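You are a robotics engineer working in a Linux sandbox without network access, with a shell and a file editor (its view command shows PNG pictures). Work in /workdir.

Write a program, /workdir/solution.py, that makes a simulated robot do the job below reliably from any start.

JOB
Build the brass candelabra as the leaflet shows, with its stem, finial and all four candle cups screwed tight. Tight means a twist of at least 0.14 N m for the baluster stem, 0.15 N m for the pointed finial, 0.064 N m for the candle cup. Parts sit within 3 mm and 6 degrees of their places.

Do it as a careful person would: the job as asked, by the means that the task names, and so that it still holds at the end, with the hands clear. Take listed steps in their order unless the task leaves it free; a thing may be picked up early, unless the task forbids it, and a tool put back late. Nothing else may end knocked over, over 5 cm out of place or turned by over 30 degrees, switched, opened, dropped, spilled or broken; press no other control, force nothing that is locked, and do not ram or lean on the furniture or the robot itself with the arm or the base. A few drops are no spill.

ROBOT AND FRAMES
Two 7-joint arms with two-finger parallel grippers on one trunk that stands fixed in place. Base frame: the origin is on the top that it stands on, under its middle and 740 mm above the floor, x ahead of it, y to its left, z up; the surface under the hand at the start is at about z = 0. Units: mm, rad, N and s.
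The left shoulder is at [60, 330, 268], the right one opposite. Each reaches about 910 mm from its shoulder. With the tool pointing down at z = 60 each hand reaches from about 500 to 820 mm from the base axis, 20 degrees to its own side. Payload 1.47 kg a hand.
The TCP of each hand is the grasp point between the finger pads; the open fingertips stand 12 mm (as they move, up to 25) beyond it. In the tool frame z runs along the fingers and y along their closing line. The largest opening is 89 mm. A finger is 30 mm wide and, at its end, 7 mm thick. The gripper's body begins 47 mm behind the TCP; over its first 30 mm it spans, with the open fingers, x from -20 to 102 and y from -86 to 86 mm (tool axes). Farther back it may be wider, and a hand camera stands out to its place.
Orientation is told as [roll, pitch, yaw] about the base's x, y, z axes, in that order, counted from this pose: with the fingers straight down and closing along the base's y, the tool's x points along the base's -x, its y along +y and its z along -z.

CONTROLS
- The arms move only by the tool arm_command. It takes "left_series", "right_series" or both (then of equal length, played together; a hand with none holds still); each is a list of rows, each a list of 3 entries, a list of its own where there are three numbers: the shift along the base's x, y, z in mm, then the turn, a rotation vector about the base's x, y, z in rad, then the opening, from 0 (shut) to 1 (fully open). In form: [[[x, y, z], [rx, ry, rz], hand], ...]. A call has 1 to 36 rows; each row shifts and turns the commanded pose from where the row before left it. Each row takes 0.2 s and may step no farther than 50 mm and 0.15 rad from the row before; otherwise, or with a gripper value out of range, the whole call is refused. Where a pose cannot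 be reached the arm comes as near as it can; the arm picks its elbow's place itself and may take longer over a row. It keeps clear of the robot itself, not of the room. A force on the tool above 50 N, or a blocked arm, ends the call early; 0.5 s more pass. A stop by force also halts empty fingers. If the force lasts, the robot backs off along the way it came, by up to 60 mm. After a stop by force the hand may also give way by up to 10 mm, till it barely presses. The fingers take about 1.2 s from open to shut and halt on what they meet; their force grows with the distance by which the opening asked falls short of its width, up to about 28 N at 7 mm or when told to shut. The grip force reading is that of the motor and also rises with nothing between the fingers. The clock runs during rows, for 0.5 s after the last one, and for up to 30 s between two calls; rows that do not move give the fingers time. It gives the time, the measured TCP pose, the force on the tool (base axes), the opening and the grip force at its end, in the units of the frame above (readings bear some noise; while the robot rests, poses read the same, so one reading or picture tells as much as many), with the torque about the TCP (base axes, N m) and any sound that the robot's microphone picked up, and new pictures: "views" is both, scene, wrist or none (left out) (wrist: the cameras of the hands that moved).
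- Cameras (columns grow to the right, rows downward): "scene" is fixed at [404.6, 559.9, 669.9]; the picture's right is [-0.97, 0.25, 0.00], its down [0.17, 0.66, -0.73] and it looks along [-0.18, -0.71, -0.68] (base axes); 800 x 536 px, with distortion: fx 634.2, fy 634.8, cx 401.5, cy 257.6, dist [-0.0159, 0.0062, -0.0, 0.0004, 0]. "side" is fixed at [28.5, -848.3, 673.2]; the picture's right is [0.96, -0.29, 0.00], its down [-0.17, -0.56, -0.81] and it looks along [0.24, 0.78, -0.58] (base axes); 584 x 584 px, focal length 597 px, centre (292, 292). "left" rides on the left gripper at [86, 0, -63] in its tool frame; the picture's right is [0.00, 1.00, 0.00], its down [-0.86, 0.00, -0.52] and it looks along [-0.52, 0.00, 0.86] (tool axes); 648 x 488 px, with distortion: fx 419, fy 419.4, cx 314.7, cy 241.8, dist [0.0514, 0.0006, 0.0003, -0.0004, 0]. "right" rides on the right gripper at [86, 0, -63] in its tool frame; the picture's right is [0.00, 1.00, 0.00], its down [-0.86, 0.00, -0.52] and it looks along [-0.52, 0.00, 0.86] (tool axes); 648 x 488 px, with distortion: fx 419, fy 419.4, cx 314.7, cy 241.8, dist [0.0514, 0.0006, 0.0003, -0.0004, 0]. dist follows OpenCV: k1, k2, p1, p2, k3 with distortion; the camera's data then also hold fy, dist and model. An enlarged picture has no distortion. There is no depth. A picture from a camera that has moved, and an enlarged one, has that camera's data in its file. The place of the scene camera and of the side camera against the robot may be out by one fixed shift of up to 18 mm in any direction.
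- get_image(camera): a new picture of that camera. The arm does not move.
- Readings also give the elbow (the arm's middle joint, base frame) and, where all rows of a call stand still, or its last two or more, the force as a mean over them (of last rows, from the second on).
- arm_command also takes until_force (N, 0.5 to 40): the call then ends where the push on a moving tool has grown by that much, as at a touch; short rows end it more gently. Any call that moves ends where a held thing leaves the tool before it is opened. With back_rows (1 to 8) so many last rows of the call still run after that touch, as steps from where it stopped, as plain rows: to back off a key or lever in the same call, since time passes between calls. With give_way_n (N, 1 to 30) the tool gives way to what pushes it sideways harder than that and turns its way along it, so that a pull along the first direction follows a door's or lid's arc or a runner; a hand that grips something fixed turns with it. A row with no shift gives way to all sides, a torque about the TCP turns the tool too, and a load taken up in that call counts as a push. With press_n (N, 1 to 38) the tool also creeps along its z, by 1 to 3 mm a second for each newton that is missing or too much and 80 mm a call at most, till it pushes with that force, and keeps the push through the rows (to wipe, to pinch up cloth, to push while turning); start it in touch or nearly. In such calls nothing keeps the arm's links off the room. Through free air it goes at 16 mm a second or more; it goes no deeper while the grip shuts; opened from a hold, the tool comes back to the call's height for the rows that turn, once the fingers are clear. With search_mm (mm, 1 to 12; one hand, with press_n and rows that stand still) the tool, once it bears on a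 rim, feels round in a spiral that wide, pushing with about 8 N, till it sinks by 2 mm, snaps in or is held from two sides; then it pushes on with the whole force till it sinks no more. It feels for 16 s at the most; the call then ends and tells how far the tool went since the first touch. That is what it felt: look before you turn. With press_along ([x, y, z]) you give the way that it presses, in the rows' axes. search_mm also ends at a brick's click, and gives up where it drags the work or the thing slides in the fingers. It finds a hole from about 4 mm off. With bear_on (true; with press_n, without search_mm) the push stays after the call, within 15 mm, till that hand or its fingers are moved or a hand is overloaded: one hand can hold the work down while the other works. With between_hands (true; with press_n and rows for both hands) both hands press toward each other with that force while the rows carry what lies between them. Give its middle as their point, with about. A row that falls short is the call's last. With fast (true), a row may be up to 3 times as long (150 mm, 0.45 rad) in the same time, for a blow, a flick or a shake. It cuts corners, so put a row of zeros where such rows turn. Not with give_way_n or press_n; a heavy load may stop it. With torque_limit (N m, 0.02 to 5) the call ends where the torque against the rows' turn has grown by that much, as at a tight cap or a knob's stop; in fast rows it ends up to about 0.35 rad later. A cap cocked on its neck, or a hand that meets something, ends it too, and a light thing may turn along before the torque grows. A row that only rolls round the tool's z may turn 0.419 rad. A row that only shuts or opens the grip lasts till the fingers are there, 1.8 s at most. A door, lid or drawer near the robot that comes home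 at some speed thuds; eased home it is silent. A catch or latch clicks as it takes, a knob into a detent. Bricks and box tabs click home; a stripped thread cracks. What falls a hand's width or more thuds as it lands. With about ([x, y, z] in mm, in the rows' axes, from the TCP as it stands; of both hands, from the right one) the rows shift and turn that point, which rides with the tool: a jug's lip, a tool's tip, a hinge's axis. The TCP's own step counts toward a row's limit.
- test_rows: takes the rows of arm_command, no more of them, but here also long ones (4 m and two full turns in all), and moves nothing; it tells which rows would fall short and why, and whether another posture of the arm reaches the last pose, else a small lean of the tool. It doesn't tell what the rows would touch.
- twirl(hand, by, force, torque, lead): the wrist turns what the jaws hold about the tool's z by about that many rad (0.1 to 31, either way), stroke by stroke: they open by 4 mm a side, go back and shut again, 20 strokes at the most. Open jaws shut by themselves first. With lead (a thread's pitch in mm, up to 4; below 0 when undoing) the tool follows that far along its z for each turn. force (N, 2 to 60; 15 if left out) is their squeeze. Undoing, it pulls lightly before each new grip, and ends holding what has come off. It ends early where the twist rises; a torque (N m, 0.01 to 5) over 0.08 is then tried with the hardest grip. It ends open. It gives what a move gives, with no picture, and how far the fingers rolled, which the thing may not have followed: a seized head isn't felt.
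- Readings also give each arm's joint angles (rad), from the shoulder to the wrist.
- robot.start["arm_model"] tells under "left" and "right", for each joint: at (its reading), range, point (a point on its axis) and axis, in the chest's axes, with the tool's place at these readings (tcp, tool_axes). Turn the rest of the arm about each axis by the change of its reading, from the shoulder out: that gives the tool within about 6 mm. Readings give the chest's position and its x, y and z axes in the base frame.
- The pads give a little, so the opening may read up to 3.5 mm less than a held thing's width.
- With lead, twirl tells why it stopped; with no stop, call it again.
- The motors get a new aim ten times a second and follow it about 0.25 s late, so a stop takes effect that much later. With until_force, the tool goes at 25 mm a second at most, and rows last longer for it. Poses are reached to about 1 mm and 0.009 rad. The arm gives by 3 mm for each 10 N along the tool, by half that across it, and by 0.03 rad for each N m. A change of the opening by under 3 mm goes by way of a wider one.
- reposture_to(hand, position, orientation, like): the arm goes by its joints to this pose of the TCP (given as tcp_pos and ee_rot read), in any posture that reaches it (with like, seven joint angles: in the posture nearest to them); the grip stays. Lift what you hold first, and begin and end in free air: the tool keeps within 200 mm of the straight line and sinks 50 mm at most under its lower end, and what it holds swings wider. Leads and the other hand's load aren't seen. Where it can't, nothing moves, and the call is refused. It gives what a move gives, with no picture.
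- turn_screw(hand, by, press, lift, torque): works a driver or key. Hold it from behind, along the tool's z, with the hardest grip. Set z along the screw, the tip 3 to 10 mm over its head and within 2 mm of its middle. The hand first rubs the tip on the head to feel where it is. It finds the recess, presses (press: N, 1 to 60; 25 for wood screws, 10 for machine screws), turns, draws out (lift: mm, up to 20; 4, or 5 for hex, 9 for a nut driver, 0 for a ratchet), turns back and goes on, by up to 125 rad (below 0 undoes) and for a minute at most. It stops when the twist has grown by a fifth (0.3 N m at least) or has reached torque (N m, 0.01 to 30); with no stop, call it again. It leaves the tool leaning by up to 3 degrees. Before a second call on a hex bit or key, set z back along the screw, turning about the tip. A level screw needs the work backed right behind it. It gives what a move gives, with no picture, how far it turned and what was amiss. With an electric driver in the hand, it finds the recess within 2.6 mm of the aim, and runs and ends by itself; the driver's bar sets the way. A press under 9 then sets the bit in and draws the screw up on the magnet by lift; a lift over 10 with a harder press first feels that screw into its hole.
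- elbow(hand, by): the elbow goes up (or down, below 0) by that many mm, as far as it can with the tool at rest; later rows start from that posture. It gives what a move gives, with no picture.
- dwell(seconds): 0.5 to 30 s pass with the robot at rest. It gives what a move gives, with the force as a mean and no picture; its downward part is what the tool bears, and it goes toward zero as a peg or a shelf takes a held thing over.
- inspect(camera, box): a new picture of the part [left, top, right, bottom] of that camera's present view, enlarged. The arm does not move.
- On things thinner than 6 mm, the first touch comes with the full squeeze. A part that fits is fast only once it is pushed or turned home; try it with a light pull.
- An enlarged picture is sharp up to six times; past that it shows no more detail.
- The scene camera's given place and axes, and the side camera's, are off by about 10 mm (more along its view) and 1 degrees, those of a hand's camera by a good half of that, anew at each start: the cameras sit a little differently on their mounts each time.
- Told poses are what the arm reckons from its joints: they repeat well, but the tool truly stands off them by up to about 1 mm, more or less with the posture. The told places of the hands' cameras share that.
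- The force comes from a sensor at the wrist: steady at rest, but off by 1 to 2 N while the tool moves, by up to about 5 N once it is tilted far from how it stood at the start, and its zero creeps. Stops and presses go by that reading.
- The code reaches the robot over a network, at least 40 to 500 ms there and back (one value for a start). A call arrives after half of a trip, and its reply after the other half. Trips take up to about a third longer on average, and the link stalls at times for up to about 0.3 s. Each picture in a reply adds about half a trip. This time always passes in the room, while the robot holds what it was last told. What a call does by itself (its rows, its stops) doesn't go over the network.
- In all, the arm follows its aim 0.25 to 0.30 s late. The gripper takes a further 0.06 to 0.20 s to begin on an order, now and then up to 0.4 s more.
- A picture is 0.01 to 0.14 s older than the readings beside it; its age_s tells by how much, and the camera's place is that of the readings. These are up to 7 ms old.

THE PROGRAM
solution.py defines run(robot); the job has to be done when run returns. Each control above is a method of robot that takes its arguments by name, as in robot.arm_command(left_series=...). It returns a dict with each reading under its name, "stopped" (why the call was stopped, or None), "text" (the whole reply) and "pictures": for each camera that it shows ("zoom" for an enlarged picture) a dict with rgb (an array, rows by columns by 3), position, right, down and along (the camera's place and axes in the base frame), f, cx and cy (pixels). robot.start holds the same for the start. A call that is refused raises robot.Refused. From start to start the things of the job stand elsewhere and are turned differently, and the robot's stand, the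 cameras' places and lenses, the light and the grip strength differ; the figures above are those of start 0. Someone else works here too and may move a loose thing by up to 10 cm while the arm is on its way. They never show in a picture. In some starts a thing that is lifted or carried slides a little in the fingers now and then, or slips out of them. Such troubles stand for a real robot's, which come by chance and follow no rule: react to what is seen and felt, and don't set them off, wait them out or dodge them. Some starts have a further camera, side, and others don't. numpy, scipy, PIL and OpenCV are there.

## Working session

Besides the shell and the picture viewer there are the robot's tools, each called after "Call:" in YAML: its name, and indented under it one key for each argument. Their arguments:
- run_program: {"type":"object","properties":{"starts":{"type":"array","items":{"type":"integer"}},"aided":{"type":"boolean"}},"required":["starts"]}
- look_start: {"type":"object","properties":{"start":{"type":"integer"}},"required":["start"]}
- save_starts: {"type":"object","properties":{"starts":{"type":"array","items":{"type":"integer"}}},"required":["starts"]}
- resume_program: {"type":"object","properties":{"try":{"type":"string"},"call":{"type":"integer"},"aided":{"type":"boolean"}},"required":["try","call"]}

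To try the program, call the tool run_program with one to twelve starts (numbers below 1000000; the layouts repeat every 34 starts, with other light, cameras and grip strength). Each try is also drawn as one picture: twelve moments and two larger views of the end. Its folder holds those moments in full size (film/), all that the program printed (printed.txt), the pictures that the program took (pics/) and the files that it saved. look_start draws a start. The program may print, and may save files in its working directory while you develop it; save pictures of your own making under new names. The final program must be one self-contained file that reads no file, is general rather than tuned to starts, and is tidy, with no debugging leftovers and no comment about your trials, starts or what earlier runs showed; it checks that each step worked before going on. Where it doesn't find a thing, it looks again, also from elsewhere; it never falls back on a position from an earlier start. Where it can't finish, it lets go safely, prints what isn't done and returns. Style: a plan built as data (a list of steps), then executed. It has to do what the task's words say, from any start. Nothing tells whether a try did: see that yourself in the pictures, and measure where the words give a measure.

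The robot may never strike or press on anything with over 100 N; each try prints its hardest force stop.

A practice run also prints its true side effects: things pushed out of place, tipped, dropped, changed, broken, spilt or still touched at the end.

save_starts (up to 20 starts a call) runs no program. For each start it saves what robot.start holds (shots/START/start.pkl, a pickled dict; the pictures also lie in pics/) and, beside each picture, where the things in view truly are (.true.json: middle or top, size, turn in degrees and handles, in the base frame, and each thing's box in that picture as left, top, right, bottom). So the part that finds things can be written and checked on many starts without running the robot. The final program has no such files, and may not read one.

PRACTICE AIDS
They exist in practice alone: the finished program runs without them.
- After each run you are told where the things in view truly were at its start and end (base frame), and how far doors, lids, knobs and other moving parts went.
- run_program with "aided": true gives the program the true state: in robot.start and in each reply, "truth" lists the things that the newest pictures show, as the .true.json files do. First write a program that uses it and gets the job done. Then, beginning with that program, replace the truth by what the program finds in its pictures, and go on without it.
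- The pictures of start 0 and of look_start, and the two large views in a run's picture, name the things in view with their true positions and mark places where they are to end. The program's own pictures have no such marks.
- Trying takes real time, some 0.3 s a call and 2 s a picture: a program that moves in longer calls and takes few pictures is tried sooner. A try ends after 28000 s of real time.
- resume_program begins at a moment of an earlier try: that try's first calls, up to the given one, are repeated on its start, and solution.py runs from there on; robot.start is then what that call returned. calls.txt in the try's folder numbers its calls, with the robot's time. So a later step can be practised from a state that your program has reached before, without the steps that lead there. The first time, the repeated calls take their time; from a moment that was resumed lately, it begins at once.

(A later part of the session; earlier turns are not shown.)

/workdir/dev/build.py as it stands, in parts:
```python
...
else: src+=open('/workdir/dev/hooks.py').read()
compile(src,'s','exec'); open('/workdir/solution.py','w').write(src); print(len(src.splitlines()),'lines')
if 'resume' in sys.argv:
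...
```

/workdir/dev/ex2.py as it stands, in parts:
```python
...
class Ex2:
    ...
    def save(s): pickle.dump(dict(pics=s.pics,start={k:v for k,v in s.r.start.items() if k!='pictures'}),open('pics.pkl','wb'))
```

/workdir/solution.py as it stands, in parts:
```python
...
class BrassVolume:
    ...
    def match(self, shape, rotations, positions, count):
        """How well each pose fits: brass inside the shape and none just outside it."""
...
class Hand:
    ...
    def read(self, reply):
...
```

Call:
run_program:
  starts: [340,341,343,344,346,347,348,349,351,352,354,357]

```text
start 340: the program ran to its end; ended at 1603 s after 978 calls; force stops 0; side effects: none; picture: runs/023_start340/film.png
truly, at the start (base frame, mm): candelabra foot middle [248.0, -24.0, 24.0], turned -70.0 degrees; arm hub middle [110.0, 70.0, 9.0], turned -174.0 degrees; scroll arm middle [321.0, 180.0, 34.0], turned -48.0 degrees; drip pan middle [166.0, -240.0, 21.0], turned -95.0 degrees; scroll arm middle [102.0, 24.0, 40.0], turned 79.0 degrees; drip pan middle [159.0, -319.0, 21.0], turned -95.0 degrees; scroll arm middle [176.0, 127.0, 28.0], turned -76.0 degrees; drip pan middle [245.0, -247.0, 21.0], turned -95.0 degrees; scroll arm middle [307.0, -131.0, 28.0], turned -4.0 degrees; drip pan middle [238.0, -327.0, 21.0], turned -95.0 degrees; baluster stem middle [471.0, 226.0, 68.0], turned 128.0 degrees; pointed finial middle [219.0, -153.0, 34.0], turned -135.0 degrees; candle cup middle [372.0, -265.0, 21.0], turned 77.0 degrees; candle cup middle [378.0, -326.0, 21.0], turned -44.0 degrees; candle cup middle [397.0, -56.0, 21.0], turned -70.0 degrees; candle cup middle [495.0, -373.0, 21.0], turned -120.0 degrees
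truly, at the end (base frame, mm): candelabra foot middle [262.0, 1.0, 24.0], turned -74.0 degrees; arm hub middle [262.0, 1.0, 148.0], turned -138.0 degrees; scroll arm middle [304.0, 39.0, 167.0], turned 42.0 degrees; drip pan middle [201.0, 69.0, 189.0], turned 177.0 degrees; scroll arm middle [223.0, 44.0, 167.0], turned 132.0 degrees; drip pan middle [193.0, -60.0, 189.0], turned -138.0 degrees; scroll arm middle [300.0, -42.0, 167.0], turned -48.0 degrees; drip pan middle [323.0, -67.0, 189.0], turned -17.0 degrees; scroll arm middle [219.0, -37.0, 167.0], turned -138.0 degrees; drip pan middle [330.0, 62.0, 189.0], turned 177.0 degrees; baluster stem middle [262.0, 1.0, 102.0], turned -85.0 degrees; pointed finial middle [262.0, 1.0, 191.0], turned -146.0 degrees; candle cup middle [323.0, -68.0, 206.0], turned -135.0 degrees; candle cup middle [200.0, 70.0, 206.0], turned 56.0 degrees; candle cup middle [330.0, 63.0, 206.0], turned 85.0 degrees; candle cup middle [193.0, -60.0, 206.0], turned 137.0 degrees
mount('pan', 4): the pan cannot be fitted as it is held
The candelabra is built.

start 341: the program ran to its end; ended at 1465 s after 838 calls; force stops 0; side effects: none; picture: runs/023_start341/film.png
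truly, at the start (base frame, mm): candelabra foot middle [320.0, -49.0, 24.0], turned -102.0 degrees; arm hub middle [410.0, -222.0, 9.0], turned 92.0 degrees; scroll arm middle [77.0, 125.0, 8.0], turned 81.0 degrees; drip pan middle [246.0, -234.0, 21.0], turned -95.0 degrees; scroll arm middle [307.0, 289.0, 28.0], turned -152.0 degrees; drip pan middle [239.0, -313.0, 21.0], turned -95.0 degrees; scroll arm middle [503.0, 206.0, 28.0], turned 102.0 degrees; drip pan middle [326.0, -241.0, 21.0], turned -95.0 degrees; scroll arm middle [457.0, 70.0, 28.0], turned -157.0 degrees; drip pan middle [319.0, -321.0, 21.0], turned -95.0 degrees; baluster stem middle [344.0, -159.0, 68.0], turned 117.0 degrees; pointed finial middle [444.0, -375.0, 34.0], turned 106.0 degrees; candle cup middle [175.0, -153.0, 21.0], turned -57.0 degrees; candle cup middle [142.0, -54.0, 21.0], turned 97.0 degrees; candle cup middle [533.0, -336.0, 21.0], turned 30.0 degrees; candle cup middle [52.0, -104.0, 21.0], turned -134.0 degrees
truly, at the end (base frame, mm): candelabra foot middle [320.0, -49.0, 24.0], turned -108.0 degrees; arm hub middle [319.0, -49.0, 148.0], turned 65.0 degrees; scroll arm middle [371.0, -73.0, 167.0], turned -25.0 degrees; drip pan middle [280.0, -132.0, 189.0], turned -55.0 degrees; scroll arm middle [267.0, -25.0, 167.0], turned 155.0 degrees; drip pan middle [237.0, -11.0, 189.0], turned 35.0 degrees; scroll arm middle [343.0, 3.0, 167.0], turned 65.0 degrees; drip pan middle [403.0, -89.0, 189.0], turned 170.0 degrees; scroll arm middle [295.0, -101.0, 167.0], turned -115.0 degrees; drip pan middle [358.0, 34.0, 189.0], turned -146.0 degrees; baluster stem middle [320.0, -49.0, 102.0], turned 111.0 degrees; pointed finial middle [320.0, -49.0, 191.0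], turned -148.0 degrees; candle cup middle [403.0, -88.0, 206.0], turned 34.0 degrees; candle cup middle [358.0, 35.0, 206.0], turned -167.0 degrees; candle cup middle [280.0, -133.0, 206.0], turned -51.0 degrees; candle cup middle [236.0, -10.0, 206.0], turned 118.0 degrees
The candelabra is built.

start 343: the program ran to its end; ended at 1563 s after 948 calls; force stops 0; side effects: none; picture: runs/023_start343/film.png
truly, at the start (base frame, mm): candelabra foot middle [261.0, 86.0, 24.0], turned 93.0 degrees; arm hub middle [394.0, 108.0, 9.0], turned 74.0 degrees; scroll arm middle [153.0, -10.0, 28.0], turned 4.0 degrees; drip pan middle [278.0, -160.0, 21.0], turned -117.0 degrees; scroll arm middle [155.0, 185.0, 28.0], turned 173.0 degrees; drip pan middle [241.0, -231.0, 21.0], turned -117.0 degrees; scroll arm middle [318.0, -65.0, 28.0], turned -44.0 degrees; drip pan middle [349.0, -197.0, 21.0], turned -117.0 degrees; scroll arm middle [432.0, 306.0, 8.0], turned 30.0 degrees; drip pan middle [312.0, -268.0, 21.0], turned -117.0 degrees; baluster stem middle [479.0, 197.0, 68.0], turned 108.0 degrees; pointed finial middle [162.0, -58.0, 34.0], turned 74.0 degrees; candle cup middle [433.0, 32.0, 21.0], turned -8.0 degrees; candle cup middle [499.0, -250.0, 21.0], turned -170.0 degrees; candle cup middle [399.0, -46.0, 21.0], turned -3.0 degrees; candle cup middle [558.0, -235.0, 21.0], turned 83.0 degrees
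truly, at the end (base frame, mm): candelabra foot middle [261.0, 86.0, 24.0], turned 92.0 degrees; arm hub middle [261.0, 87.0, 148.0], turned 142.0 degrees; scroll arm middle [307.0, 52.0, 167.0], turned -38.0 degrees; drip pan middle [335.0, 31.0, 189.0], turned 11.0 degrees; scroll arm middle [226.0, 41.0, 167.0], turned -128.0 degrees; drip pan middle [319.0, 159.0, 189.0], turned -158.0 degrees; scroll arm middle [216.0, 122.0, 167.0], turned 142.0 degrees; drip pan middle [205.0, 14.0, 189.0], turned -23.0 degrees; scroll arm middle [297.0, 132.0, 167.0], turned 52.0 degrees; drip pan middle [190.0, 143.0, 189.0], turned 41.0 degrees; baluster stem middle [261.0, 86.0, 102.0], turned 110.0 degrees; pointed finial middle [261.0, 86.0, 191.0], turned 76.0 degrees; candle cup middle [319.0, 159.0, 206.0], turned 153.0 degrees; candle cup middle [334.0, 30.0, 206.0], turned 43.0 degrees; candle cup middle [205.0, 14.0, 206.0], turned -48.0 degrees; candle cup middle [189.0, 143.0, 206.0], turned -69.0 degrees
mount('cup', 1): the fingers did not shut on the cup
mount('cup', 4): the cup is no longer where it was
The candelabra is built.

start 344: the program ran to its end; ended at 2847 s after 1350 calls; force stops 0; side effects: none; picture: runs/023_start344/film.png
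truly, at the start (base frame, mm): candelabra foot middle [388.0, 2.0, 24.0], turned -10.0 degrees; arm hub middle [222.0, 11.0, 9.0], turned -20.0 degrees; scroll arm middle [173.0, 215.0, 12.0], turned 86.0 degrees; drip pan middle [270.0, -125.0, 21.0], turned -97.0 degrees; scroll arm middle [390.0, 158.0, 28.0], turned -5.0 degrees; drip pan middle [261.0, -204.0, 21.0], turned -97.0 degrees; scroll arm middle [237.0, 296.0, 34.0], turned -50.0 degrees; drip pan middle [350.0, -134.0, 21.0], turned -97.0 degrees; scroll arm middle [490.0, 72.0, 28.0], turned 100.0 degrees; drip pan middle [340.0, -213.0, 21.0], turned -97.0 degrees; baluster stem middle [520.0, 285.0, 68.0], turned 57.0 degrees; pointed finial middle [433.0, 246.0, 34.0], turned -141.0 degrees; candle cup middle [513.0, -316.0, 21.0], turned -58.0 degrees; candle cup middle [254.0, -276.0, 21.0], turned 117.0 degrees; candle cup middle [425.0, -195.0, 21.0], turned -140.0 degrees; candle cup middle [366.0, -280.0, 21.0], turned -21.0 degrees
truly, at the end (base frame, mm): candelabra foot middle [346.0, 28.0, 24.0], turned -11.0 degrees; arm hub middle [347.0, 27.0, 148.0], turned 129.0 degrees; scroll arm middle [383.0, -17.0, 167.0], turned -51.0 degrees; drip pan middle [289.0, 99.0, 189.0], turned 174.0 degrees; scroll arm middle [311.0, 72.0, 167.0], turned 129.0 degrees; drip pan middle [417.0, 85.0, 189.0], turned -51.0 degrees; scroll arm middle [391.0, 63.0, 167.0], turned 39.0 degrees; drip pan middle [405.0, -44.0, 189.0], turned -155.0 degrees; scroll arm middle [302.0, -9.0, 167.0], turned -141.0 degrees; drip pan middle [276.0, -31.0, 189.0], turned 84.0 degrees; baluster stem middle [346.0, 28.0, 102.0], turned 174.0 degrees; pointed finial middle [346.0, 28.0, 191.0], turned -153.0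 degrees; candle cup middle [405.0, -44.0, 206.0], turned 120.0 degrees; candle cup middle [418.0, 85.0, 206.0], turned -44.0 degrees; candle cup middle [289.0, 99.0, 206.0], turned -153.0 degrees; candle cup middle [275.0, -31.0, 206.0], turned 168.0 degrees
mount('hub', 1): the hand met something on its way to the hub
mount('hub', 1): the hub is no longer where it was
mount('pan', 1): the pan has slipped out of the fingers
mount('pan', 1): the pan has slipped out of the fingers
mount('pan', 3): the pan has slipped out of the fingers
mount('pan', 4): the left hand did not get there (out of reach)
The candelabra is built.

start 346: the program ran to its end; ended at 1819 s after 906 calls; force stops 0; side effects: none; picture: runs/023_start346/film.png
truly, at the start (base frame, mm): candelabra foot middle [346.0, -76.0, 24.0], turned -100.0 degrees; arm hub middle [147.0, -116.0, 9.0], turned 132.0 degrees; scroll arm middle [465.0, -58.0, 28.0], turned -56.0 degrees; drip pan middle [221.0, -265.0, 21.0], turned -92.0 degrees; scroll arm middle [164.0, 211.0, 28.0], turned -88.0 degrees; drip pan middle [219.0, -345.0, 21.0], turned -92.0 degrees; scroll arm middle [321.0, 234.0, 28.0], turned -122.0 degrees; drip pan middle [301.0, -267.0, 21.0], turned -92.0 degrees; scroll arm middle [435.0, 177.0, 34.0], turned 120.0 degrees; drip pan middle [299.0, -347.0, 21.0], turned -92.0 degrees; baluster stem middle [233.0, -17.0, 68.0], turned 64.0 degrees; pointed finial middle [245.0, -169.0, 34.0], turned -36.0 degrees; candle cup middle [311.0, 26.0, 21.0], turned -38.0 degrees; candle cup middle [363.0, -315.0, 21.0], turned 57.0 degrees; candle cup middle [448.0, -222.0, 21.0], turned 155.0 degrees; candle cup middle [498.0, -345.0, 21.0], turned -46.0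 degrees
truly, at the end (base frame, mm): candelabra foot middle [347.0, -77.0, 24.0], turned -100.0 degrees; arm hub middle [347.0, -76.0, 148.0], turned -171.0 degrees; scroll arm middle [291.0, -85.0, 167.0], turned -171.0 degrees; drip pan middle [257.0, -91.0, 189.0], turned -80.0 degrees; scroll arm middle [357.0, -133.0, 167.0], turned -81.0 degrees; drip pan middle [362.0, -168.0, 189.0], turned 160.0 degrees; scroll arm middle [404.0, -67.0, 167.0], turned 9.0 degrees; drip pan middle [332.0, 14.0, 189.0], turned -155.0 degrees; scroll arm middle [338.0, -19.0, 167.0], turned 99.0 degrees; drip pan middle [438.0, -62.0, 189.0], turned 175.0 degrees; baluster stem middle [347.0, -77.0, 102.0], turned -178.0 degrees; pointed finial middle [347.0, -77.0, 191.0], turned -124.0 degrees; candle cup middle [362.0, -167.0, 206.0], turned 166.0 degrees; candle cup middle [256.0, -91.0, 206.0], turned -6.0 degrees; candle cup middle [332.0, 15.0, 206.0], turned 82.0 degrees; candle cup middle [438.0, -61.0, 206.0], turned -120.0 degrees
The candelabra is built.

start 347: the program ran to its end; ended at 1989 s after 1095 calls; force stops 0; side effects: none; picture: runs/023_start347/film.png
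truly, at the start (base frame, mm): candelabra foot middle [145.0, 68.0, 24.0], turned -90.0 degrees; arm hub middle [353.0, -68.0, 9.0], turned -20.0 degrees; scroll arm middle [391.0, -3.0, 28.0], turned 33.0 degrees; drip pan middle [210.0, -251.0, 21.0], turned -90.0 degrees; scroll arm middle [119.0, -53.0, 28.0], turned 168.0 degrees; drip pan middle [210.0, -331.0, 21.0], turned -90.0 degrees; scroll arm middle [188.0, 241.0, 36.0], turned 117.0 degrees; drip pan middle [290.0, -252.0, 21.0], turned -90.0 degrees; scroll arm middle [336.0, -85.0, 18.0], turned 100.0 degrees; drip pan middle [290.0, -332.0, 21.0], turned -90.0 degrees; baluster stem middle [230.0, -64.0, 68.0], turned 72.0 degrees; pointed finial middle [145.0, -279.0, 34.0], turned -174.0 degrees; candle cup middle [250.0, -169.0, 21.0], turned 16.0 degrees; candle cup middle [407.0, -218.0, 21.0], turned 170.0 degrees; candle cup middle [76.0, -115.0, 21.0], turned -32.0 degrees; candle cup middle [422.0, -159.0, 21.0], turned 44.0 degrees
truly, at the end (base frame, mm): candelabra foot middle [260.0, 63.0, 24.0], turned -95.0 degrees; arm hub middle [260.0, 63.0, 148.0], turned 144.0 degrees; scroll arm middle [227.0, 16.0, 167.0], turned -126.0 degrees; drip pan middle [186.0, 115.0, 189.0], turned 84.0 degrees; scroll arm middle [294.0, 109.0, 167.0], turned 54.0 degrees; drip pan middle [313.0, 137.0, 189.0], turned -36.0 degrees; scroll arm middle [307.0, 29.0, 167.0], turned -36.0 degrees; drip pan middle [335.0, 9.0, 189.0], turned 9.0 degrees; scroll arm middle [214.0, 96.0, 167.0], turned 144.0 degrees; drip pan middle [207.0, -12.0, 189.0], turned 99.0 degrees; baluster stem middle [260.0, 63.0, 102.0], turned -141.0 degrees; pointed finial middle [260.0, 63.0, 191.0], turned 173.0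 degrees; candle cup middle [335.0, 9.0, 206.0], turned 131.0 degrees; candle cup middle [185.0, 116.0, 206.0], turned 3.0 degrees; candle cup middle [207.0, -13.0, 206.0], turned -106.0 degrees; candle cup middle [314.0, 138.0, 206.0], turned 177.0 degrees
mount('arm', 3): the arm is no longer where it was
The candelabra is built.

start 348: the program ran to its end; ended at 2076 s after 1225 calls; force stops 0; side effects: none; picture: runs/023_start348/film.png
truly, at the start (base frame, mm): candelabra foot middle [317.0, 139.0, 24.0], turned -87.0 degrees; arm hub middle [466.0, 160.0, 9.0], turned -33.0 degrees; scroll arm middle [211.0, 368.0, 8.0], turned 84.0 degrees; drip pan middle [270.0, -72.0, 21.0], turned -86.0 degrees; scroll arm middle [471.0, 397.0, 28.0], turned -74.0 degrees; drip pan middle [277.0, -152.0, 21.0], turned -86.0 degrees; scroll arm middle [134.0, 244.0, 28.0], turned 40.0 degrees; drip pan middle [350.0, -66.0, 21.0], turned -86.0 degrees; scroll arm middle [199.0, 141.0, 28.0], turned -146.0 degrees; drip pan middle [356.0, -146.0, 21.0], turned -86.0 degrees; baluster stem middle [325.0, 12.0, 68.0], turned 76.0 degrees; pointed finial middle [421.0, -169.0, 34.0], turned 13.0 degrees; candle cup middle [427.0, 83.0, 21.0], turned -55.0 degrees; candle cup middle [208.0, -78.0, 21.0], turned 107.0 degrees; candle cup middle [474.0, -93.0, 21.0], turned 119.0 degrees; candle cup middle [523.0, -165.0, 21.0], turned 179.0 degrees
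truly, at the end (base frame, mm): candelabra foot middle [322.0, 209.0, 24.0], turned -84.0 degrees; arm hub middle [322.0, 209.0, 148.0], turned 100.0 degrees; scroll arm middle [265.0, 199.0, 167.0], turned -170.0 degrees; drip pan middle [338.0, 118.0, 189.0], turned 175.0 degrees; scroll arm middle [378.0, 219.0, 167.0], turned 10.0 degrees; drip pan middle [232.0, 193.0, 189.0], turned 99.0 degrees; scroll arm middle [332.0, 153.0, 167.0], turned -80.0 degrees; drip pan middle [306.0, 299.0, 189.0], turned -140.0 degrees; scroll arm middle [312.0, 266.0, 167.0], turned 100.0 degrees; drip pan middle [413.0, 225.0, 189.0], turned -170.0 degrees; baluster stem middle [322.0, 209.0, 102.0], turned -175.0 degrees; pointed finial middle [322.0, 209.0, 191.0], turned 121.0 degrees; candle cup middle [306.0, 300.0, 206.0], turned -146.0 degrees; candle cup middle [338.0, 118.0, 206.0], turned 1.0 degrees; candle cup middle [413.0, 225.0, 206.0], turned 55.0 degrees; candle cup middle [231.0, 192.0, 206.0], turned 143.0 degrees
mount('arm', 2): the arm is no longer where it was
mount('arm', 2): the hand met something on its way to the arm
mount('arm', 4): the hand met something on its way to the arm
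mount('arm', 4): the hand met something on its way to the arm
mount('arm', 4): the hand met something on its way to the arm
mount('arm', 4): the hand met something on its way to the arm
mount('arm', 4): the hand met something on its way to the arm
mount('pan', 1): the right hand did not get there (out of reach)
mount('cup', 1): the right hand did not get there (out of reach)
mount('cup', 4): the cup does not get tight
The candelabra is built.

start 349: the program ran to its end; ended at 1703 s after 1045 calls; force stops 0; side effects: none; picture: runs/023_start349/film.png
truly, at the start (base frame, mm): candelabra foot middle [141.0, 32.0, 24.0], turned -89.0 degrees; arm hub middle [419.0, 120.0, 9.0], turned 10.0 degrees; scroll arm middle [105.0, 218.0, 28.0], turned -85.0 degrees; drip pan middle [207.0, -201.0, 21.0], turned -91.0 degrees; scroll arm middle [358.0, 340.0, 28.0], turned 167.0 degrees; drip pan middle [206.0, -281.0, 21.0], turned -91.0 degrees; scroll arm middle [278.0, -86.0, 28.0], turned -178.0 degrees; drip pan middle [287.0, -202.0, 21.0], turned -91.0 degrees; scroll arm middle [168.0, 211.0, 8.0], turned 82.0 degrees; drip pan middle [286.0, -282.0, 21.0], turned -91.0 degrees; baluster stem middle [287.0, 120.0, 68.0], turned -160.0 degrees; pointed finial middle [120.0, -109.0, 34.0], turned 160.0 degrees; candle cup middle [260.0, 31.0, 21.0], turned -165.0 degrees; candle cup middle [396.0, -225.0, 21.0], turned -22.0 degrees; candle cup middle [280.0, -142.0, 21.0], turned -34.0 degrees; candle cup middle [210.0, 140.0, 21.0], turned -12.0 degrees
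truly, at the end (base frame, mm): candelabra foot middle [345.0, 42.0, 24.0], turned -90.0 degrees; arm hub middle [345.0, 42.0, 148.0], turned -52.0 degrees; scroll arm middle [309.0, 87.0, 167.0], turned 128.0 degrees; drip pan middle [417.0, 100.0, 189.0], turned 99.0 degrees; scroll arm middle [380.0, -2.0, 167.0], turned -52.0 degrees; drip pan middle [287.0, 114.0, 189.0], turned 38.0 degrees; scroll arm middle [300.0, 7.0, 167.0], turned -142.0 degrees; drip pan middle [402.0, -29.0, 189.0], turned -126.0 degrees; scroll arm middle [390.0, 78.0, 167.0], turned 38.0 degrees; drip pan middle [274.0, -15.0, 189.0], turned -66.0 degrees; baluster stem middle [345.0, 42.0, 102.0], turned 127.0 degrees; pointed finial middle [345.0, 42.0, 191.0], turned -74.0 degrees; candle cup middle [286.0, 114.0, 206.0], turned -96.0 degrees; candle cup middle [417.0, 100.0, 206.0], turned -46.0 degrees; candle cup middle [402.0, -30.0, 206.0], turned 56.0 degrees; candle cup middle [272.0, -15.0, 206.0], turned 127.0 degrees
mount('arm', 2): the fingers did not shut on the cup
mount('arm', 2): the cup is no longer where it was
The candelabra is built.

start 351: the program ran to its end; ended at 1794 s after 1136 calls; force stops 0; side effects: none; picture: runs/023_start351/film.png
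truly, at the start (base frame, mm): candelabra foot middle [294.0, -32.0, 24.0], turned 87.0 degrees; arm hub middle [443.0, 129.0, 9.0], turned -148.0 degrees; scroll arm middle [155.0, -37.0, 28.0], turned -86.0 degrees; drip pan middle [249.0, -164.0, 21.0], turned -85.0 degrees; scroll arm middle [296.0, 144.0, 28.0], turned 152.0 degrees; drip pan middle [257.0, -244.0, 21.0], turned -85.0 degrees; scroll arm middle [169.0, 152.0, 28.0], turned -82.0 degrees; drip pan middle [329.0, -157.0, 21.0], turned -85.0 degrees; scroll arm middle [455.0, -85.0, 28.0], turned 172.0 degrees; drip pan middle [337.0, -236.0, 21.0], turned -85.0 degrees; baluster stem middle [411.0, 36.0, 68.0], turned -169.0 degrees; pointed finial middle [96.0, -78.0, 34.0], turned -62.0 degrees; candle cup middle [462.0, -228.0, 21.0], turned -109.0 degrees; candle cup middle [485.0, -320.0, 21.0], turned 114.0 degrees; candle cup middle [285.0, -304.0, 21.0], turned 25.0 degrees; candle cup middle [462.0, -168.0, 21.0], turned 66.0 degrees
truly, at the end (base frame, mm): candelabra foot middle [296.0, 4.0, 24.0], turned 86.0 degrees; arm hub middle [297.0, 4.0, 148.0], turned -77.0 degrees; scroll arm middle [353.0, 17.0, 167.0], turned 13.0 degrees; drip pan middle [277.0, 93.0, 189.0], turned -18.0 degrees; scroll arm middle [241.0, -9.0, 167.0], turned -167.0 degrees; drip pan middle [386.0, 23.0, 189.0], turned 162.0 degrees; scroll arm middle [310.0, -52.0, 167.0], turned -77.0 degrees; drip pan middle [318.0, -84.0, 189.0], turned 153.0 degrees; scroll arm middle [284.0, 60.0, 167.0], turned 103.0 degrees; drip pan middle [208.0, -16.0, 189.0], turned -168.0 degrees; baluster stem middle [296.0, 4.0, 102.0], turned -25.0 degrees; pointed finial middle [296.0, 4.0, 191.0], turned 125.0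 degrees; candle cup middle [207.0, -17.0, 206.0], turned 106.0 degrees; candle cup middle [318.0, -86.0, 206.0], turned 46.0 degrees; candle cup middle [387.0, 25.0, 206.0], turned -66.0 degrees; candle cup middle [276.0, 94.0, 206.0], turned 80.0 degrees
mount('arm', 2): the arm is no longer where it was
mount('arm', 2): the arm has slipped out of the fingers
The candelabra is built.

start 352: the program ran to its end; ended at 1653 s after 964 calls; force stops 0; side effects: none; picture: runs/023_start352/film.png
truly, at the start (base frame, mm): candelabra foot middle [306.0, 62.0, 24.0], turned -70.0 degrees; arm hub middle [430.0, -122.0, 9.0], turned -123.0 degrees; scroll arm middle [258.0, 266.0, 36.0], turned 154.0 degrees; drip pan middle [251.0, -158.0, 21.0], turned -89.0 degrees; scroll arm middle [156.0, 86.0, 28.0], turned 16.0 degrees; drip pan middle [252.0, -238.0, 21.0], turned -89.0 degrees; scroll arm middle [160.0, 172.0, 28.0], turned 114.0 degrees; drip pan middle [331.0, -156.0, 21.0], turned -89.0 degrees; scroll arm middle [204.0, -14.0, 28.0], turned -89.0 degrees; drip pan middle [332.0, -236.0, 21.0], turned -89.0 degrees; baluster stem middle [437.0, 7.0, 68.0], turned 20.0 degrees; pointed finial middle [196.0, -103.0, 34.0], turned 92.0 degrees; candle cup middle [31.0, -198.0, 21.0], turned 136.0 degrees; candle cup middle [361.0, -313.0, 21.0], turned -159.0 degrees; candle cup middle [435.0, -212.0, 21.0], turned 173.0 degrees; candle cup middle [336.0, -83.0, 21.0], turned -154.0 degrees
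truly, at the end (base frame, mm): candelabra foot middle [311.0, 77.0, 24.0], turned -76.0 degrees; arm hub middle [311.0, 77.0, 148.0], turned -91.0 degrees; scroll arm middle [368.0, 76.0, 167.0], turned -1.0 degrees; drip pan middle [403.0, 76.0, 189.0], turned -165.0 degrees; scroll arm middle [253.0, 77.0, 167.0], turned 179.0 degrees; drip pan middle [220.0, 77.0, 189.0], turned -166.0 degrees; scroll arm middle [310.0, 19.0, 167.0], turned -91.0 degrees; drip pan middle [310.0, -15.0, 189.0], turned -75.0 degrees; scroll arm middle [311.0, 134.0, 167.0], turned 89.0 degrees; drip pan middle [312.0, 167.0, 189.0], turned 29.0 degrees; baluster stem middle [311.0, 77.0, 102.0], turned -88.0 degrees; pointed finial middle [311.0, 77.0, 191.0], turned -170.0 degrees; candle cup middle [312.0, 169.0, 206.0], turned 87.0 degrees; candle cup middle [218.0, 77.0, 206.0], turned -141.0 degrees; candle cup middle [403.0, 76.0, 206.0], turned 61.0 degrees; candle cup middle [310.0, -16.0, 206.0], turned -150.0 degrees
The candelabra is built.

start 354: the program ran to its end; ended at 1948 s after 1115 calls; force stops 0; side effects: none; picture: runs/023_start354/film.png
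truly, at the start (base frame, mm): candelabra foot middle [389.0, 14.0, 24.0], turned 174.0 degrees; arm hub middle [448.0, 128.0, 9.0], turned 83.0 degrees; scroll arm middle [160.0, 46.0, 28.0], turned -150.0 degrees; drip pan middle [198.0, -207.0, 21.0], turned -84.0 degrees; scroll arm middle [528.0, 308.0, 28.0], turned 10.0 degrees; drip pan middle [207.0, -287.0, 21.0], turned -84.0 degrees; scroll arm middle [333.0, 262.0, 36.0], turned -2.0 degrees; drip pan middle [278.0, -199.0, 21.0], turned -84.0 degrees; scroll arm middle [315.0, 136.0, 28.0], turned -6.0 degrees; drip pan middle [286.0, -278.0, 21.0], turned -84.0 degrees; baluster stem middle [276.0, 79.0, 68.0], turned -7.0 degrees; pointed finial middle [500.0, -284.0, 34.0], turned 93.0 degrees; candle cup middle [499.0, -106.0, 21.0], turned 65.0 degrees; candle cup middle [322.0, -137.0, 21.0], turned -63.0 degrees; candle cup middle [417.0, -253.0, 21.0], turned -80.0 degrees; candle cup middle [187.0, -107.0, 21.0], turned 31.0 degrees
truly, at the end (base frame, mm): candelabra foot middle [389.0, 14.0, 24.0], turned 173.0 degrees; arm hub middle [389.0, 15.0, 148.0], turned -90.0 degrees; scroll arm middle [389.0, -43.0, 167.0], turned -90.0 degrees; drip pan middle [390.0, 107.0, 189.0], turned -32.0 degrees; scroll arm middle [332.0, 15.0, 167.0], turned 180.0 degrees; drip pan middle [481.0, 13.0, 189.0], turned 179.0 degrees; scroll arm middle [447.0, 14.0, 167.0], turned -1.0 degrees; drip pan middle [299.0, 15.0, 189.0], turned 42.0 degrees; scroll arm middle [390.0, 72.0, 167.0], turned 90.0 degrees; drip pan middle [388.0, -77.0, 189.0], turned 101.0 degrees; baluster stem middle [389.0, 14.0, 102.0], turned 160.0 degrees; pointed finial middle [389.0, 14.0, 191.0], turned 117.0 degrees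; candle cup middle [390.0, 107.0, 206.0], turned 130.0 degrees; candle cup middle [297.0, 16.0, 206.0], turned -94.0 degrees; candle cup middle [482.0, 13.0, 206.0], turned 71.0 degrees; candle cup middle [389.0, -78.0, 206.0], turned -147.0 degrees
mount('arm', 3): the arm is no longer where it was
mount('cup', 2): the cup has slipped out of the fingers
The candelabra is built.

start 357: the program ran to its end; ended at 2253 s after 1341 calls; force stops 0; side effects: none; picture: runs/023_start357/film.png
truly, at the start (base frame, mm): candelabra foot middle [322.0, 46.0, 24.0], turned -100.0 degrees; arm hub middle [373.0, -81.0, 9.0], turned 128.0 degrees; scroll arm middle [347.0, -75.0, 17.0], turned 74.0 degrees; drip pan middle [240.0, -170.0, 21.0], turned -90.0 degrees; scroll arm middle [141.0, 21.0, 28.0], turned 6.0 degrees; drip pan middle [240.0, -250.0, 21.0], turned -90.0 degrees; scroll arm middle [352.0, 323.0, 28.0], turned 174.0 degrees; drip pan middle [320.0, -170.0, 21.0], turned -90.0 degrees; scroll arm middle [223.0, 17.0, 28.0], turned -88.0 degrees; drip pan middle [320.0, -250.0, 21.0], turned -90.0 degrees; baluster stem middle [239.0, 153.0, 68.0], turned -71.0 degrees; pointed finial middle [466.0, 148.0, 34.0], turned -18.0 degrees; candle cup middle [451.0, -250.0, 21.0], turned -168.0 degrees; candle cup middle [135.0, -245.0, 21.0], turned 3.0 degrees; candle cup middle [452.0, -326.0, 21.0], turned -72.0 degrees; candle cup middle [168.0, -101.0, 21.0], turned 18.0 degrees
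truly, at the end (base frame, mm): candelabra foot middle [346.0, 74.0, 24.0], turned -100.0 degrees; arm hub middle [346.0, 74.0, 148.0], turned 52.0 degrees; scroll arm middle [382.0, 119.0, 167.0], turned 52.0 degrees; drip pan middle [290.0, 1.0, 189.0], turned 51.0 degrees; scroll arm middle [301.0, 109.0, 167.0], turned 142.0 degrees; drip pan middle [275.0, 129.0, 189.0], turned 66.0 degrees; scroll arm middle [311.0, 28.0, 167.0], turned -128.0 degrees; drip pan middle [419.0, 17.0, 189.0], turned -52.0 degrees; scroll arm middle [392.0, 38.0, 167.0], turned -38.0 degrees; drip pan middle [404.0, 145.0, 189.0], turned -54.0 degrees; baluster stem middle [346.0, 74.0, 102.0], turned 38.0 degrees; pointed finial middle [346.0, 74.0, 191.0], turned -28.0 degrees; candle cup middle [289.0, 1.0, 206.0], turned 81.0 degrees; candle cup middle [403.0, 146.0, 206.0], turned 69.0 degrees; candle cup middle [274.0, 131.0, 206.0], turned -5.0 degrees; candle cup middle [419.0, 17.0, 206.0], turned 146.0 degrees
mount('pan', 1): the pan has slipped out of the fingers
mount('pan', 4): the pan has slipped out of the fingers
mount('pan', 4): the fingers did not shut on the pan
mount('pan', 4): the pan is no longer where it was
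The candelabra is built.
```

```bash
cd /workdir; cp solution.py dev/solution_023.py; cp -r src dev/src_023; ls runs/023_start348; head -c 1500 runs/023_start348/calls.txt; echo; tail -n 30 runs/023_start348/calls.txt | cut -c1-260; cat dev/twist.py
```

```text
calls.txt
film
film.png
pics
printed.txt
solution.py
1 0.9 s arm_command
2 1.8 s arm_command
3 2.7 s arm_command
4 3.9 s arm_command
5 4.8 s arm_command
6 8.7 s reposture_to
7 10.4 s reposture_to
8 11.6 s arm_command
9 11.9 s get_image
10 13.7 s arm_command
11 13.9 s get_image
12 15.8 s arm_command
13 16.0 s get_image
14 17.9 s arm_command
15 18.1 s get_image
16 23.6 s reposture_to
17 24.7 s arm_command
18 24.9 s get_image
19 26.8 s arm_command
20 27.0 s get_image
21 28.9 s arm_command
22 29.1 s get_image
23 30.9 s arm_command
24 31.1 s get_image
25 37.4 s reposture_to
26 38.6 s arm_command
27 38.8 s get_image
28 40.6 s arm_command
29 40.9 s get_image
30 42.7 s arm_command
31 42.9 s get_image
32 44.8 s arm_command
33 45.0 s get_image
34 51.3 s reposture_to
35 52.5 s arm_command
36 52.7 s get_image
37 54.6 s arm_command
38 54.8 s get_image
39 56.7 s arm_command
40 56.9 s get_image
41 58.7 s arm_command
42 59.0 s get_image
43 62.6 s arm_command
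44 65.4 s reposture_to
45 69.5 s reposture_to
46 70.6 s arm_command
47 70.8 s get_image
48 72.7 s arm_command
49 72.9 s get_image
50 74.7 s arm_command
51 74.9 s get_image
52 76.8 s arm_command
53 77.1 s get_image
54 82.5 s reposture_to
55 83.6 s arm_command
56 83.8 s get_image
57 85.7 s arm_command
58 85.9 s get_image
59 87.8 s arm_command
60 88.0 s get_image
61 89.8 s arm_command
62 90.0 s get_image
63 96.4 s reposture_to
64 97.7 s arm_command
65 97.9 s get_image
66 99.7 s arm_command
67 99.9 s get_image
68 101.8 s arm_command
69 102.0 s get_image
70 103.8 s arm_command
71 104.0 s get_im
1196 2028.6 s arm_command
1197 2030.0 s arm_command
1198 2032.5 s arm_command
1199 2034.0 s arm_command
1200 2035.0 s arm_command
1201 2042.1 s arm_command
1202 2043.2 s arm_command
1203 2045.8 s arm_command
1204 2047.3 s arm_command
1205 2048.3 s arm_command
1206 2051.7 s arm_command
1207 2053.0 s arm_command
1208 2054.4 s arm_command
1209 2055.9 s arm_command
1210 2056.9 s arm_command
1211 2058.4 s arm_command
1212 2059.8 s arm_command
1213 2061.2 s arm_command
1214 2062.5 s arm_command
1215 2063.9 s arm_command
1216 2064.1 s test_rows
1217 2066.0 s arm_command
1218 2066.2 s test_rows
1219 2066.5 s test_rows
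1220 2068.2 s arm_command
1221 2068.4 s inspect
1222 2070.3 s arm_command
1223 2070.5 s inspect
1224 2072.0 s arm_command
1225 2075.7 s reposture_to
import re,glob,sys,numpy as np
for f in sorted(glob.glob(f'/workdir/runs/{sys.argv[1]}*/log.txt')):
    out=[]; 
    for l in open(f):
        m=re.search(r"STEP \('mount', '(stem|finial|cup)'",l)
        if m: out.append([m.group(1),[]])
        m=re.search(r'TWIST (\S+)',l)
        if m and out: out[-1][1].append(float(m.group(1)))
    print(f.split('/')[-2],' | '.join(f"{k[0]} n{len(t)} "+' '.join(f'{x*100:.0f}' for x in t[-(6 if k!='cup' else 2):])+f' max{max(t)*100:.0f}' for k,t in out if t))
```

View /workdir/runs/023_start348/film.png

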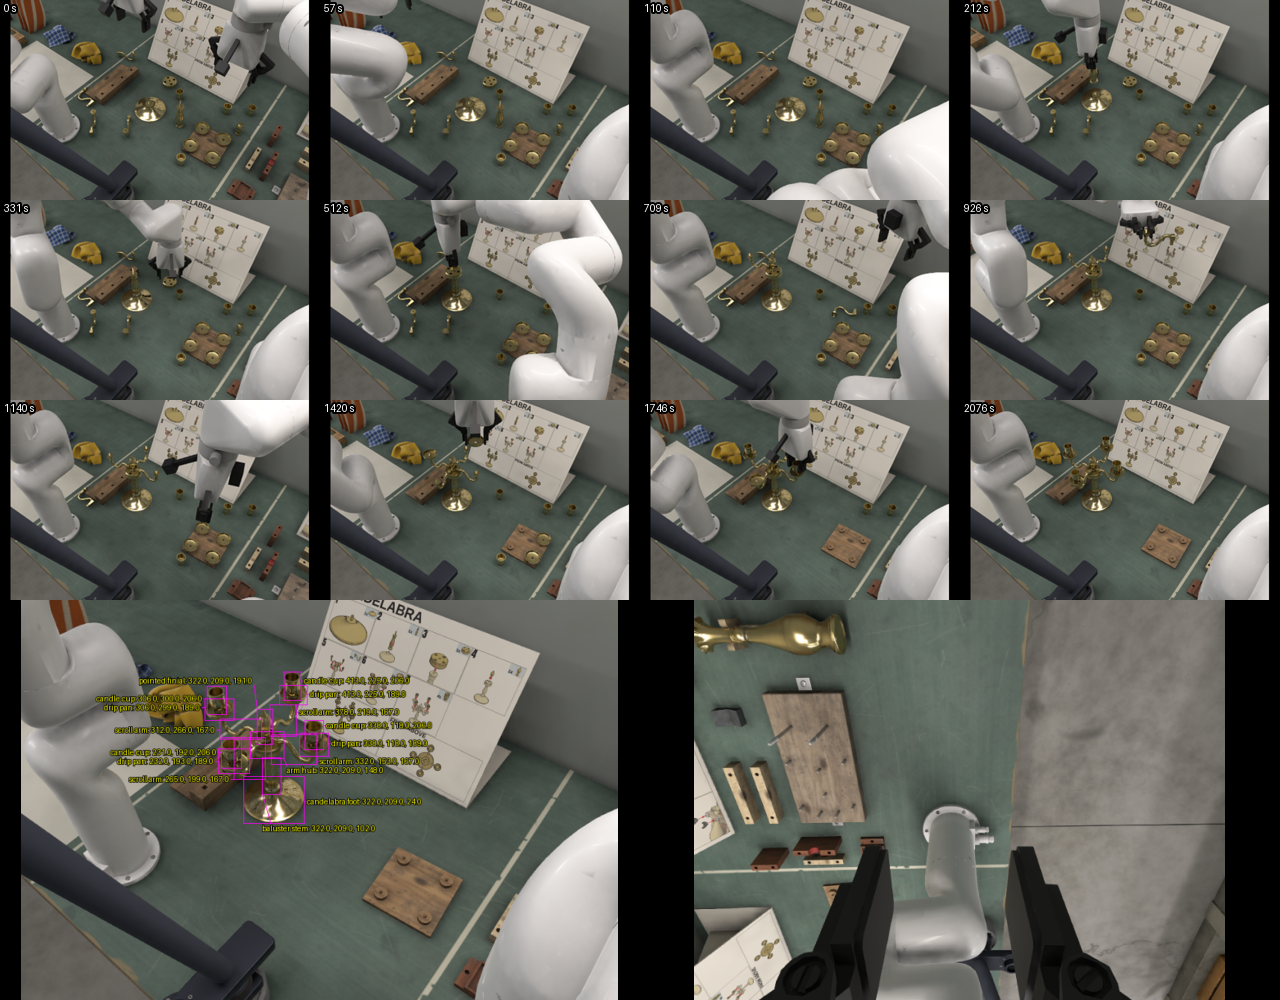

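```bash
cd /workdir; python3 - <<'EOF'
import glob,re,collections
from PIL import Image,ImageDraw
runs=sorted(glob.glob('runs/023_*'))
M=Image.new('RGB',(4*480,3*320))
C=collections.defaultdict(list)
for i,r in enumerate(runs):
    im=Image.open(sorted(glob.glob(r+'/film/11_*'))[0]).convert('RGB').resize((480,320),Image.LANCZOS)
    ImageDraw.Draw(im).text((4,4),r[-3:],fill='yellow'); M.paste(im,(i%4*480,i//4*320))
    for l in open(r+'/printed.txt'):
        m=re.match(r'mount.*?: (.*)',l)
        if m: C[re.sub(r'\b(pan|cup|arm|hub|left|right)\b','_',m.group(1))].append(r[-3:])
    assert open(r+'/solution.py').read()==open('solution.py').read()
M.save('view/ends_023.png')
for k,v in C.items(): print(len(v),len(set(v)),k,v)
EOF
grep -c "" solution.py; grep -n "open(\|pickle\|truth\|DEV" solution.py
```

```text
1 1 the _ cannot be fitted as it is held ['340']
3 3 the fingers did not shut on the _ ['343', '349', '357']
8 8 the _ is no longer where it was ['343', '344', '347', '348', '349', '351', '354', '357']
7 2 the hand met something on its way to the _ ['344', '348', '348', '348', '348', '348', '348']
7 4 the _ has slipped out of the fingers ['344', '344', '344', '351', '354', '357', '357']
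3 2 the _ hand did not get there (out of reach) ['344', '348', '348']
1 1 the _ does not get tight ['348']
2134
```

View /workdir/view/ends_023.png

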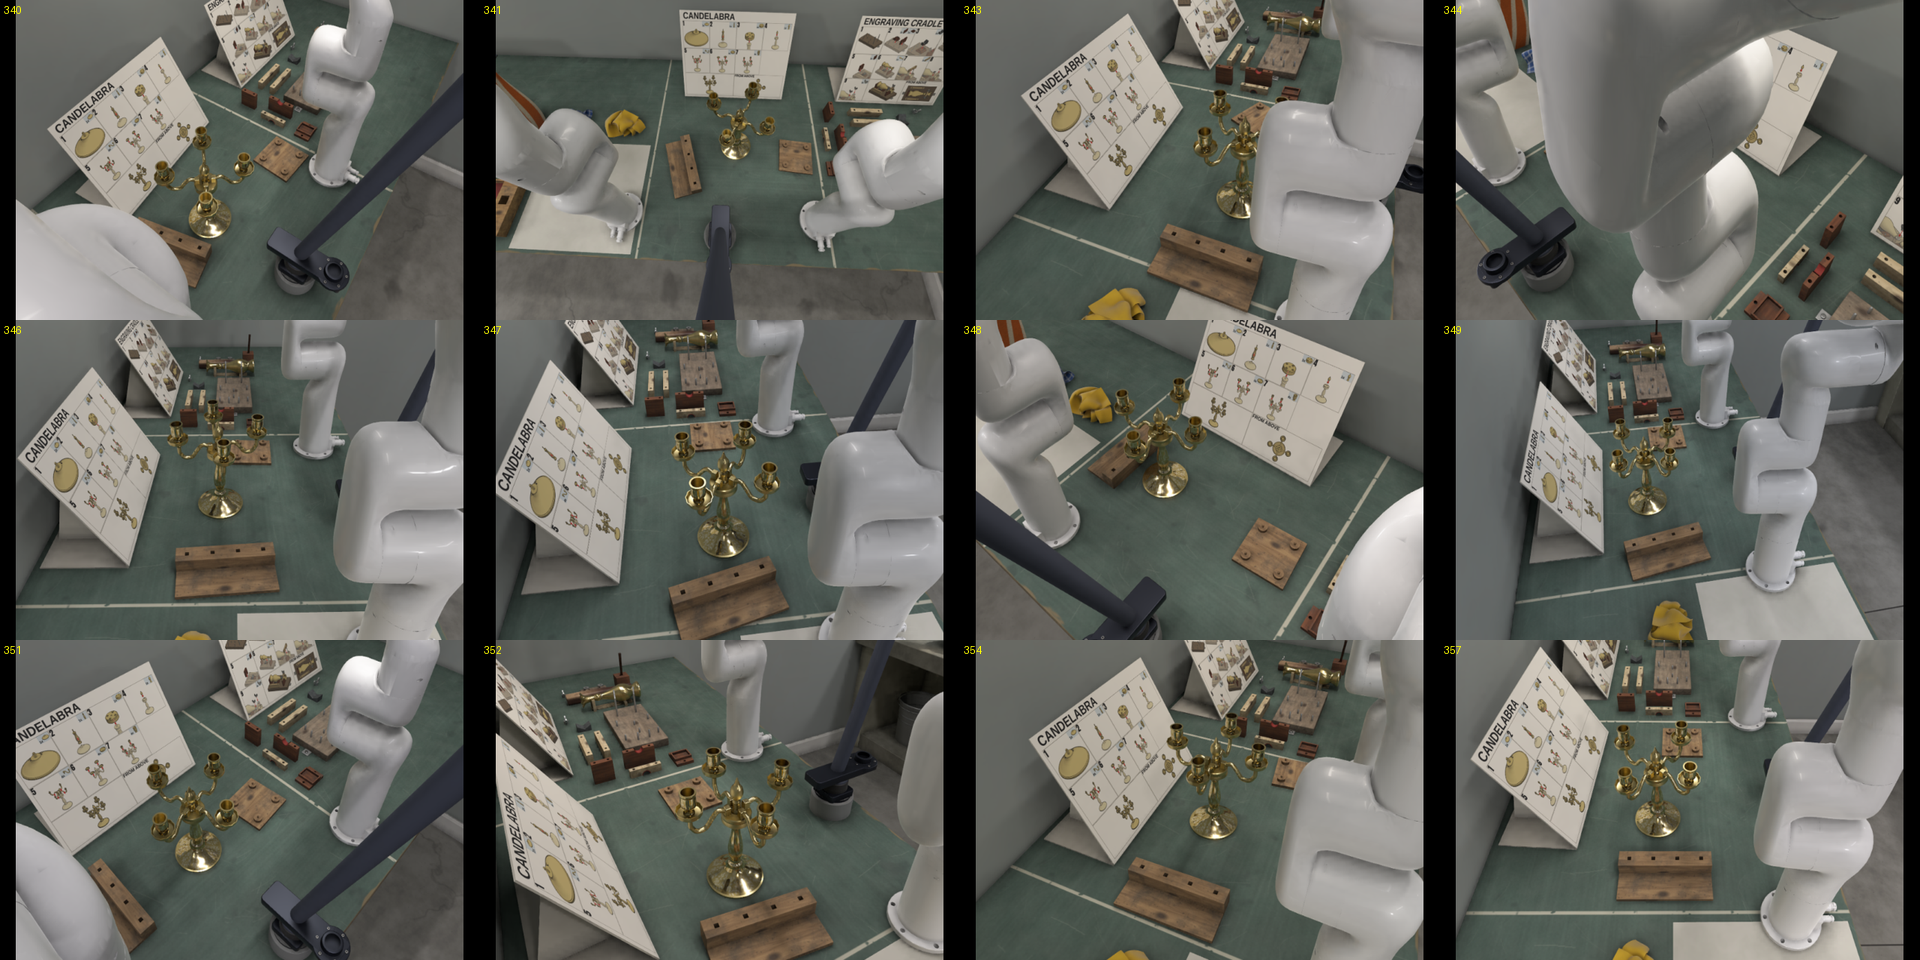

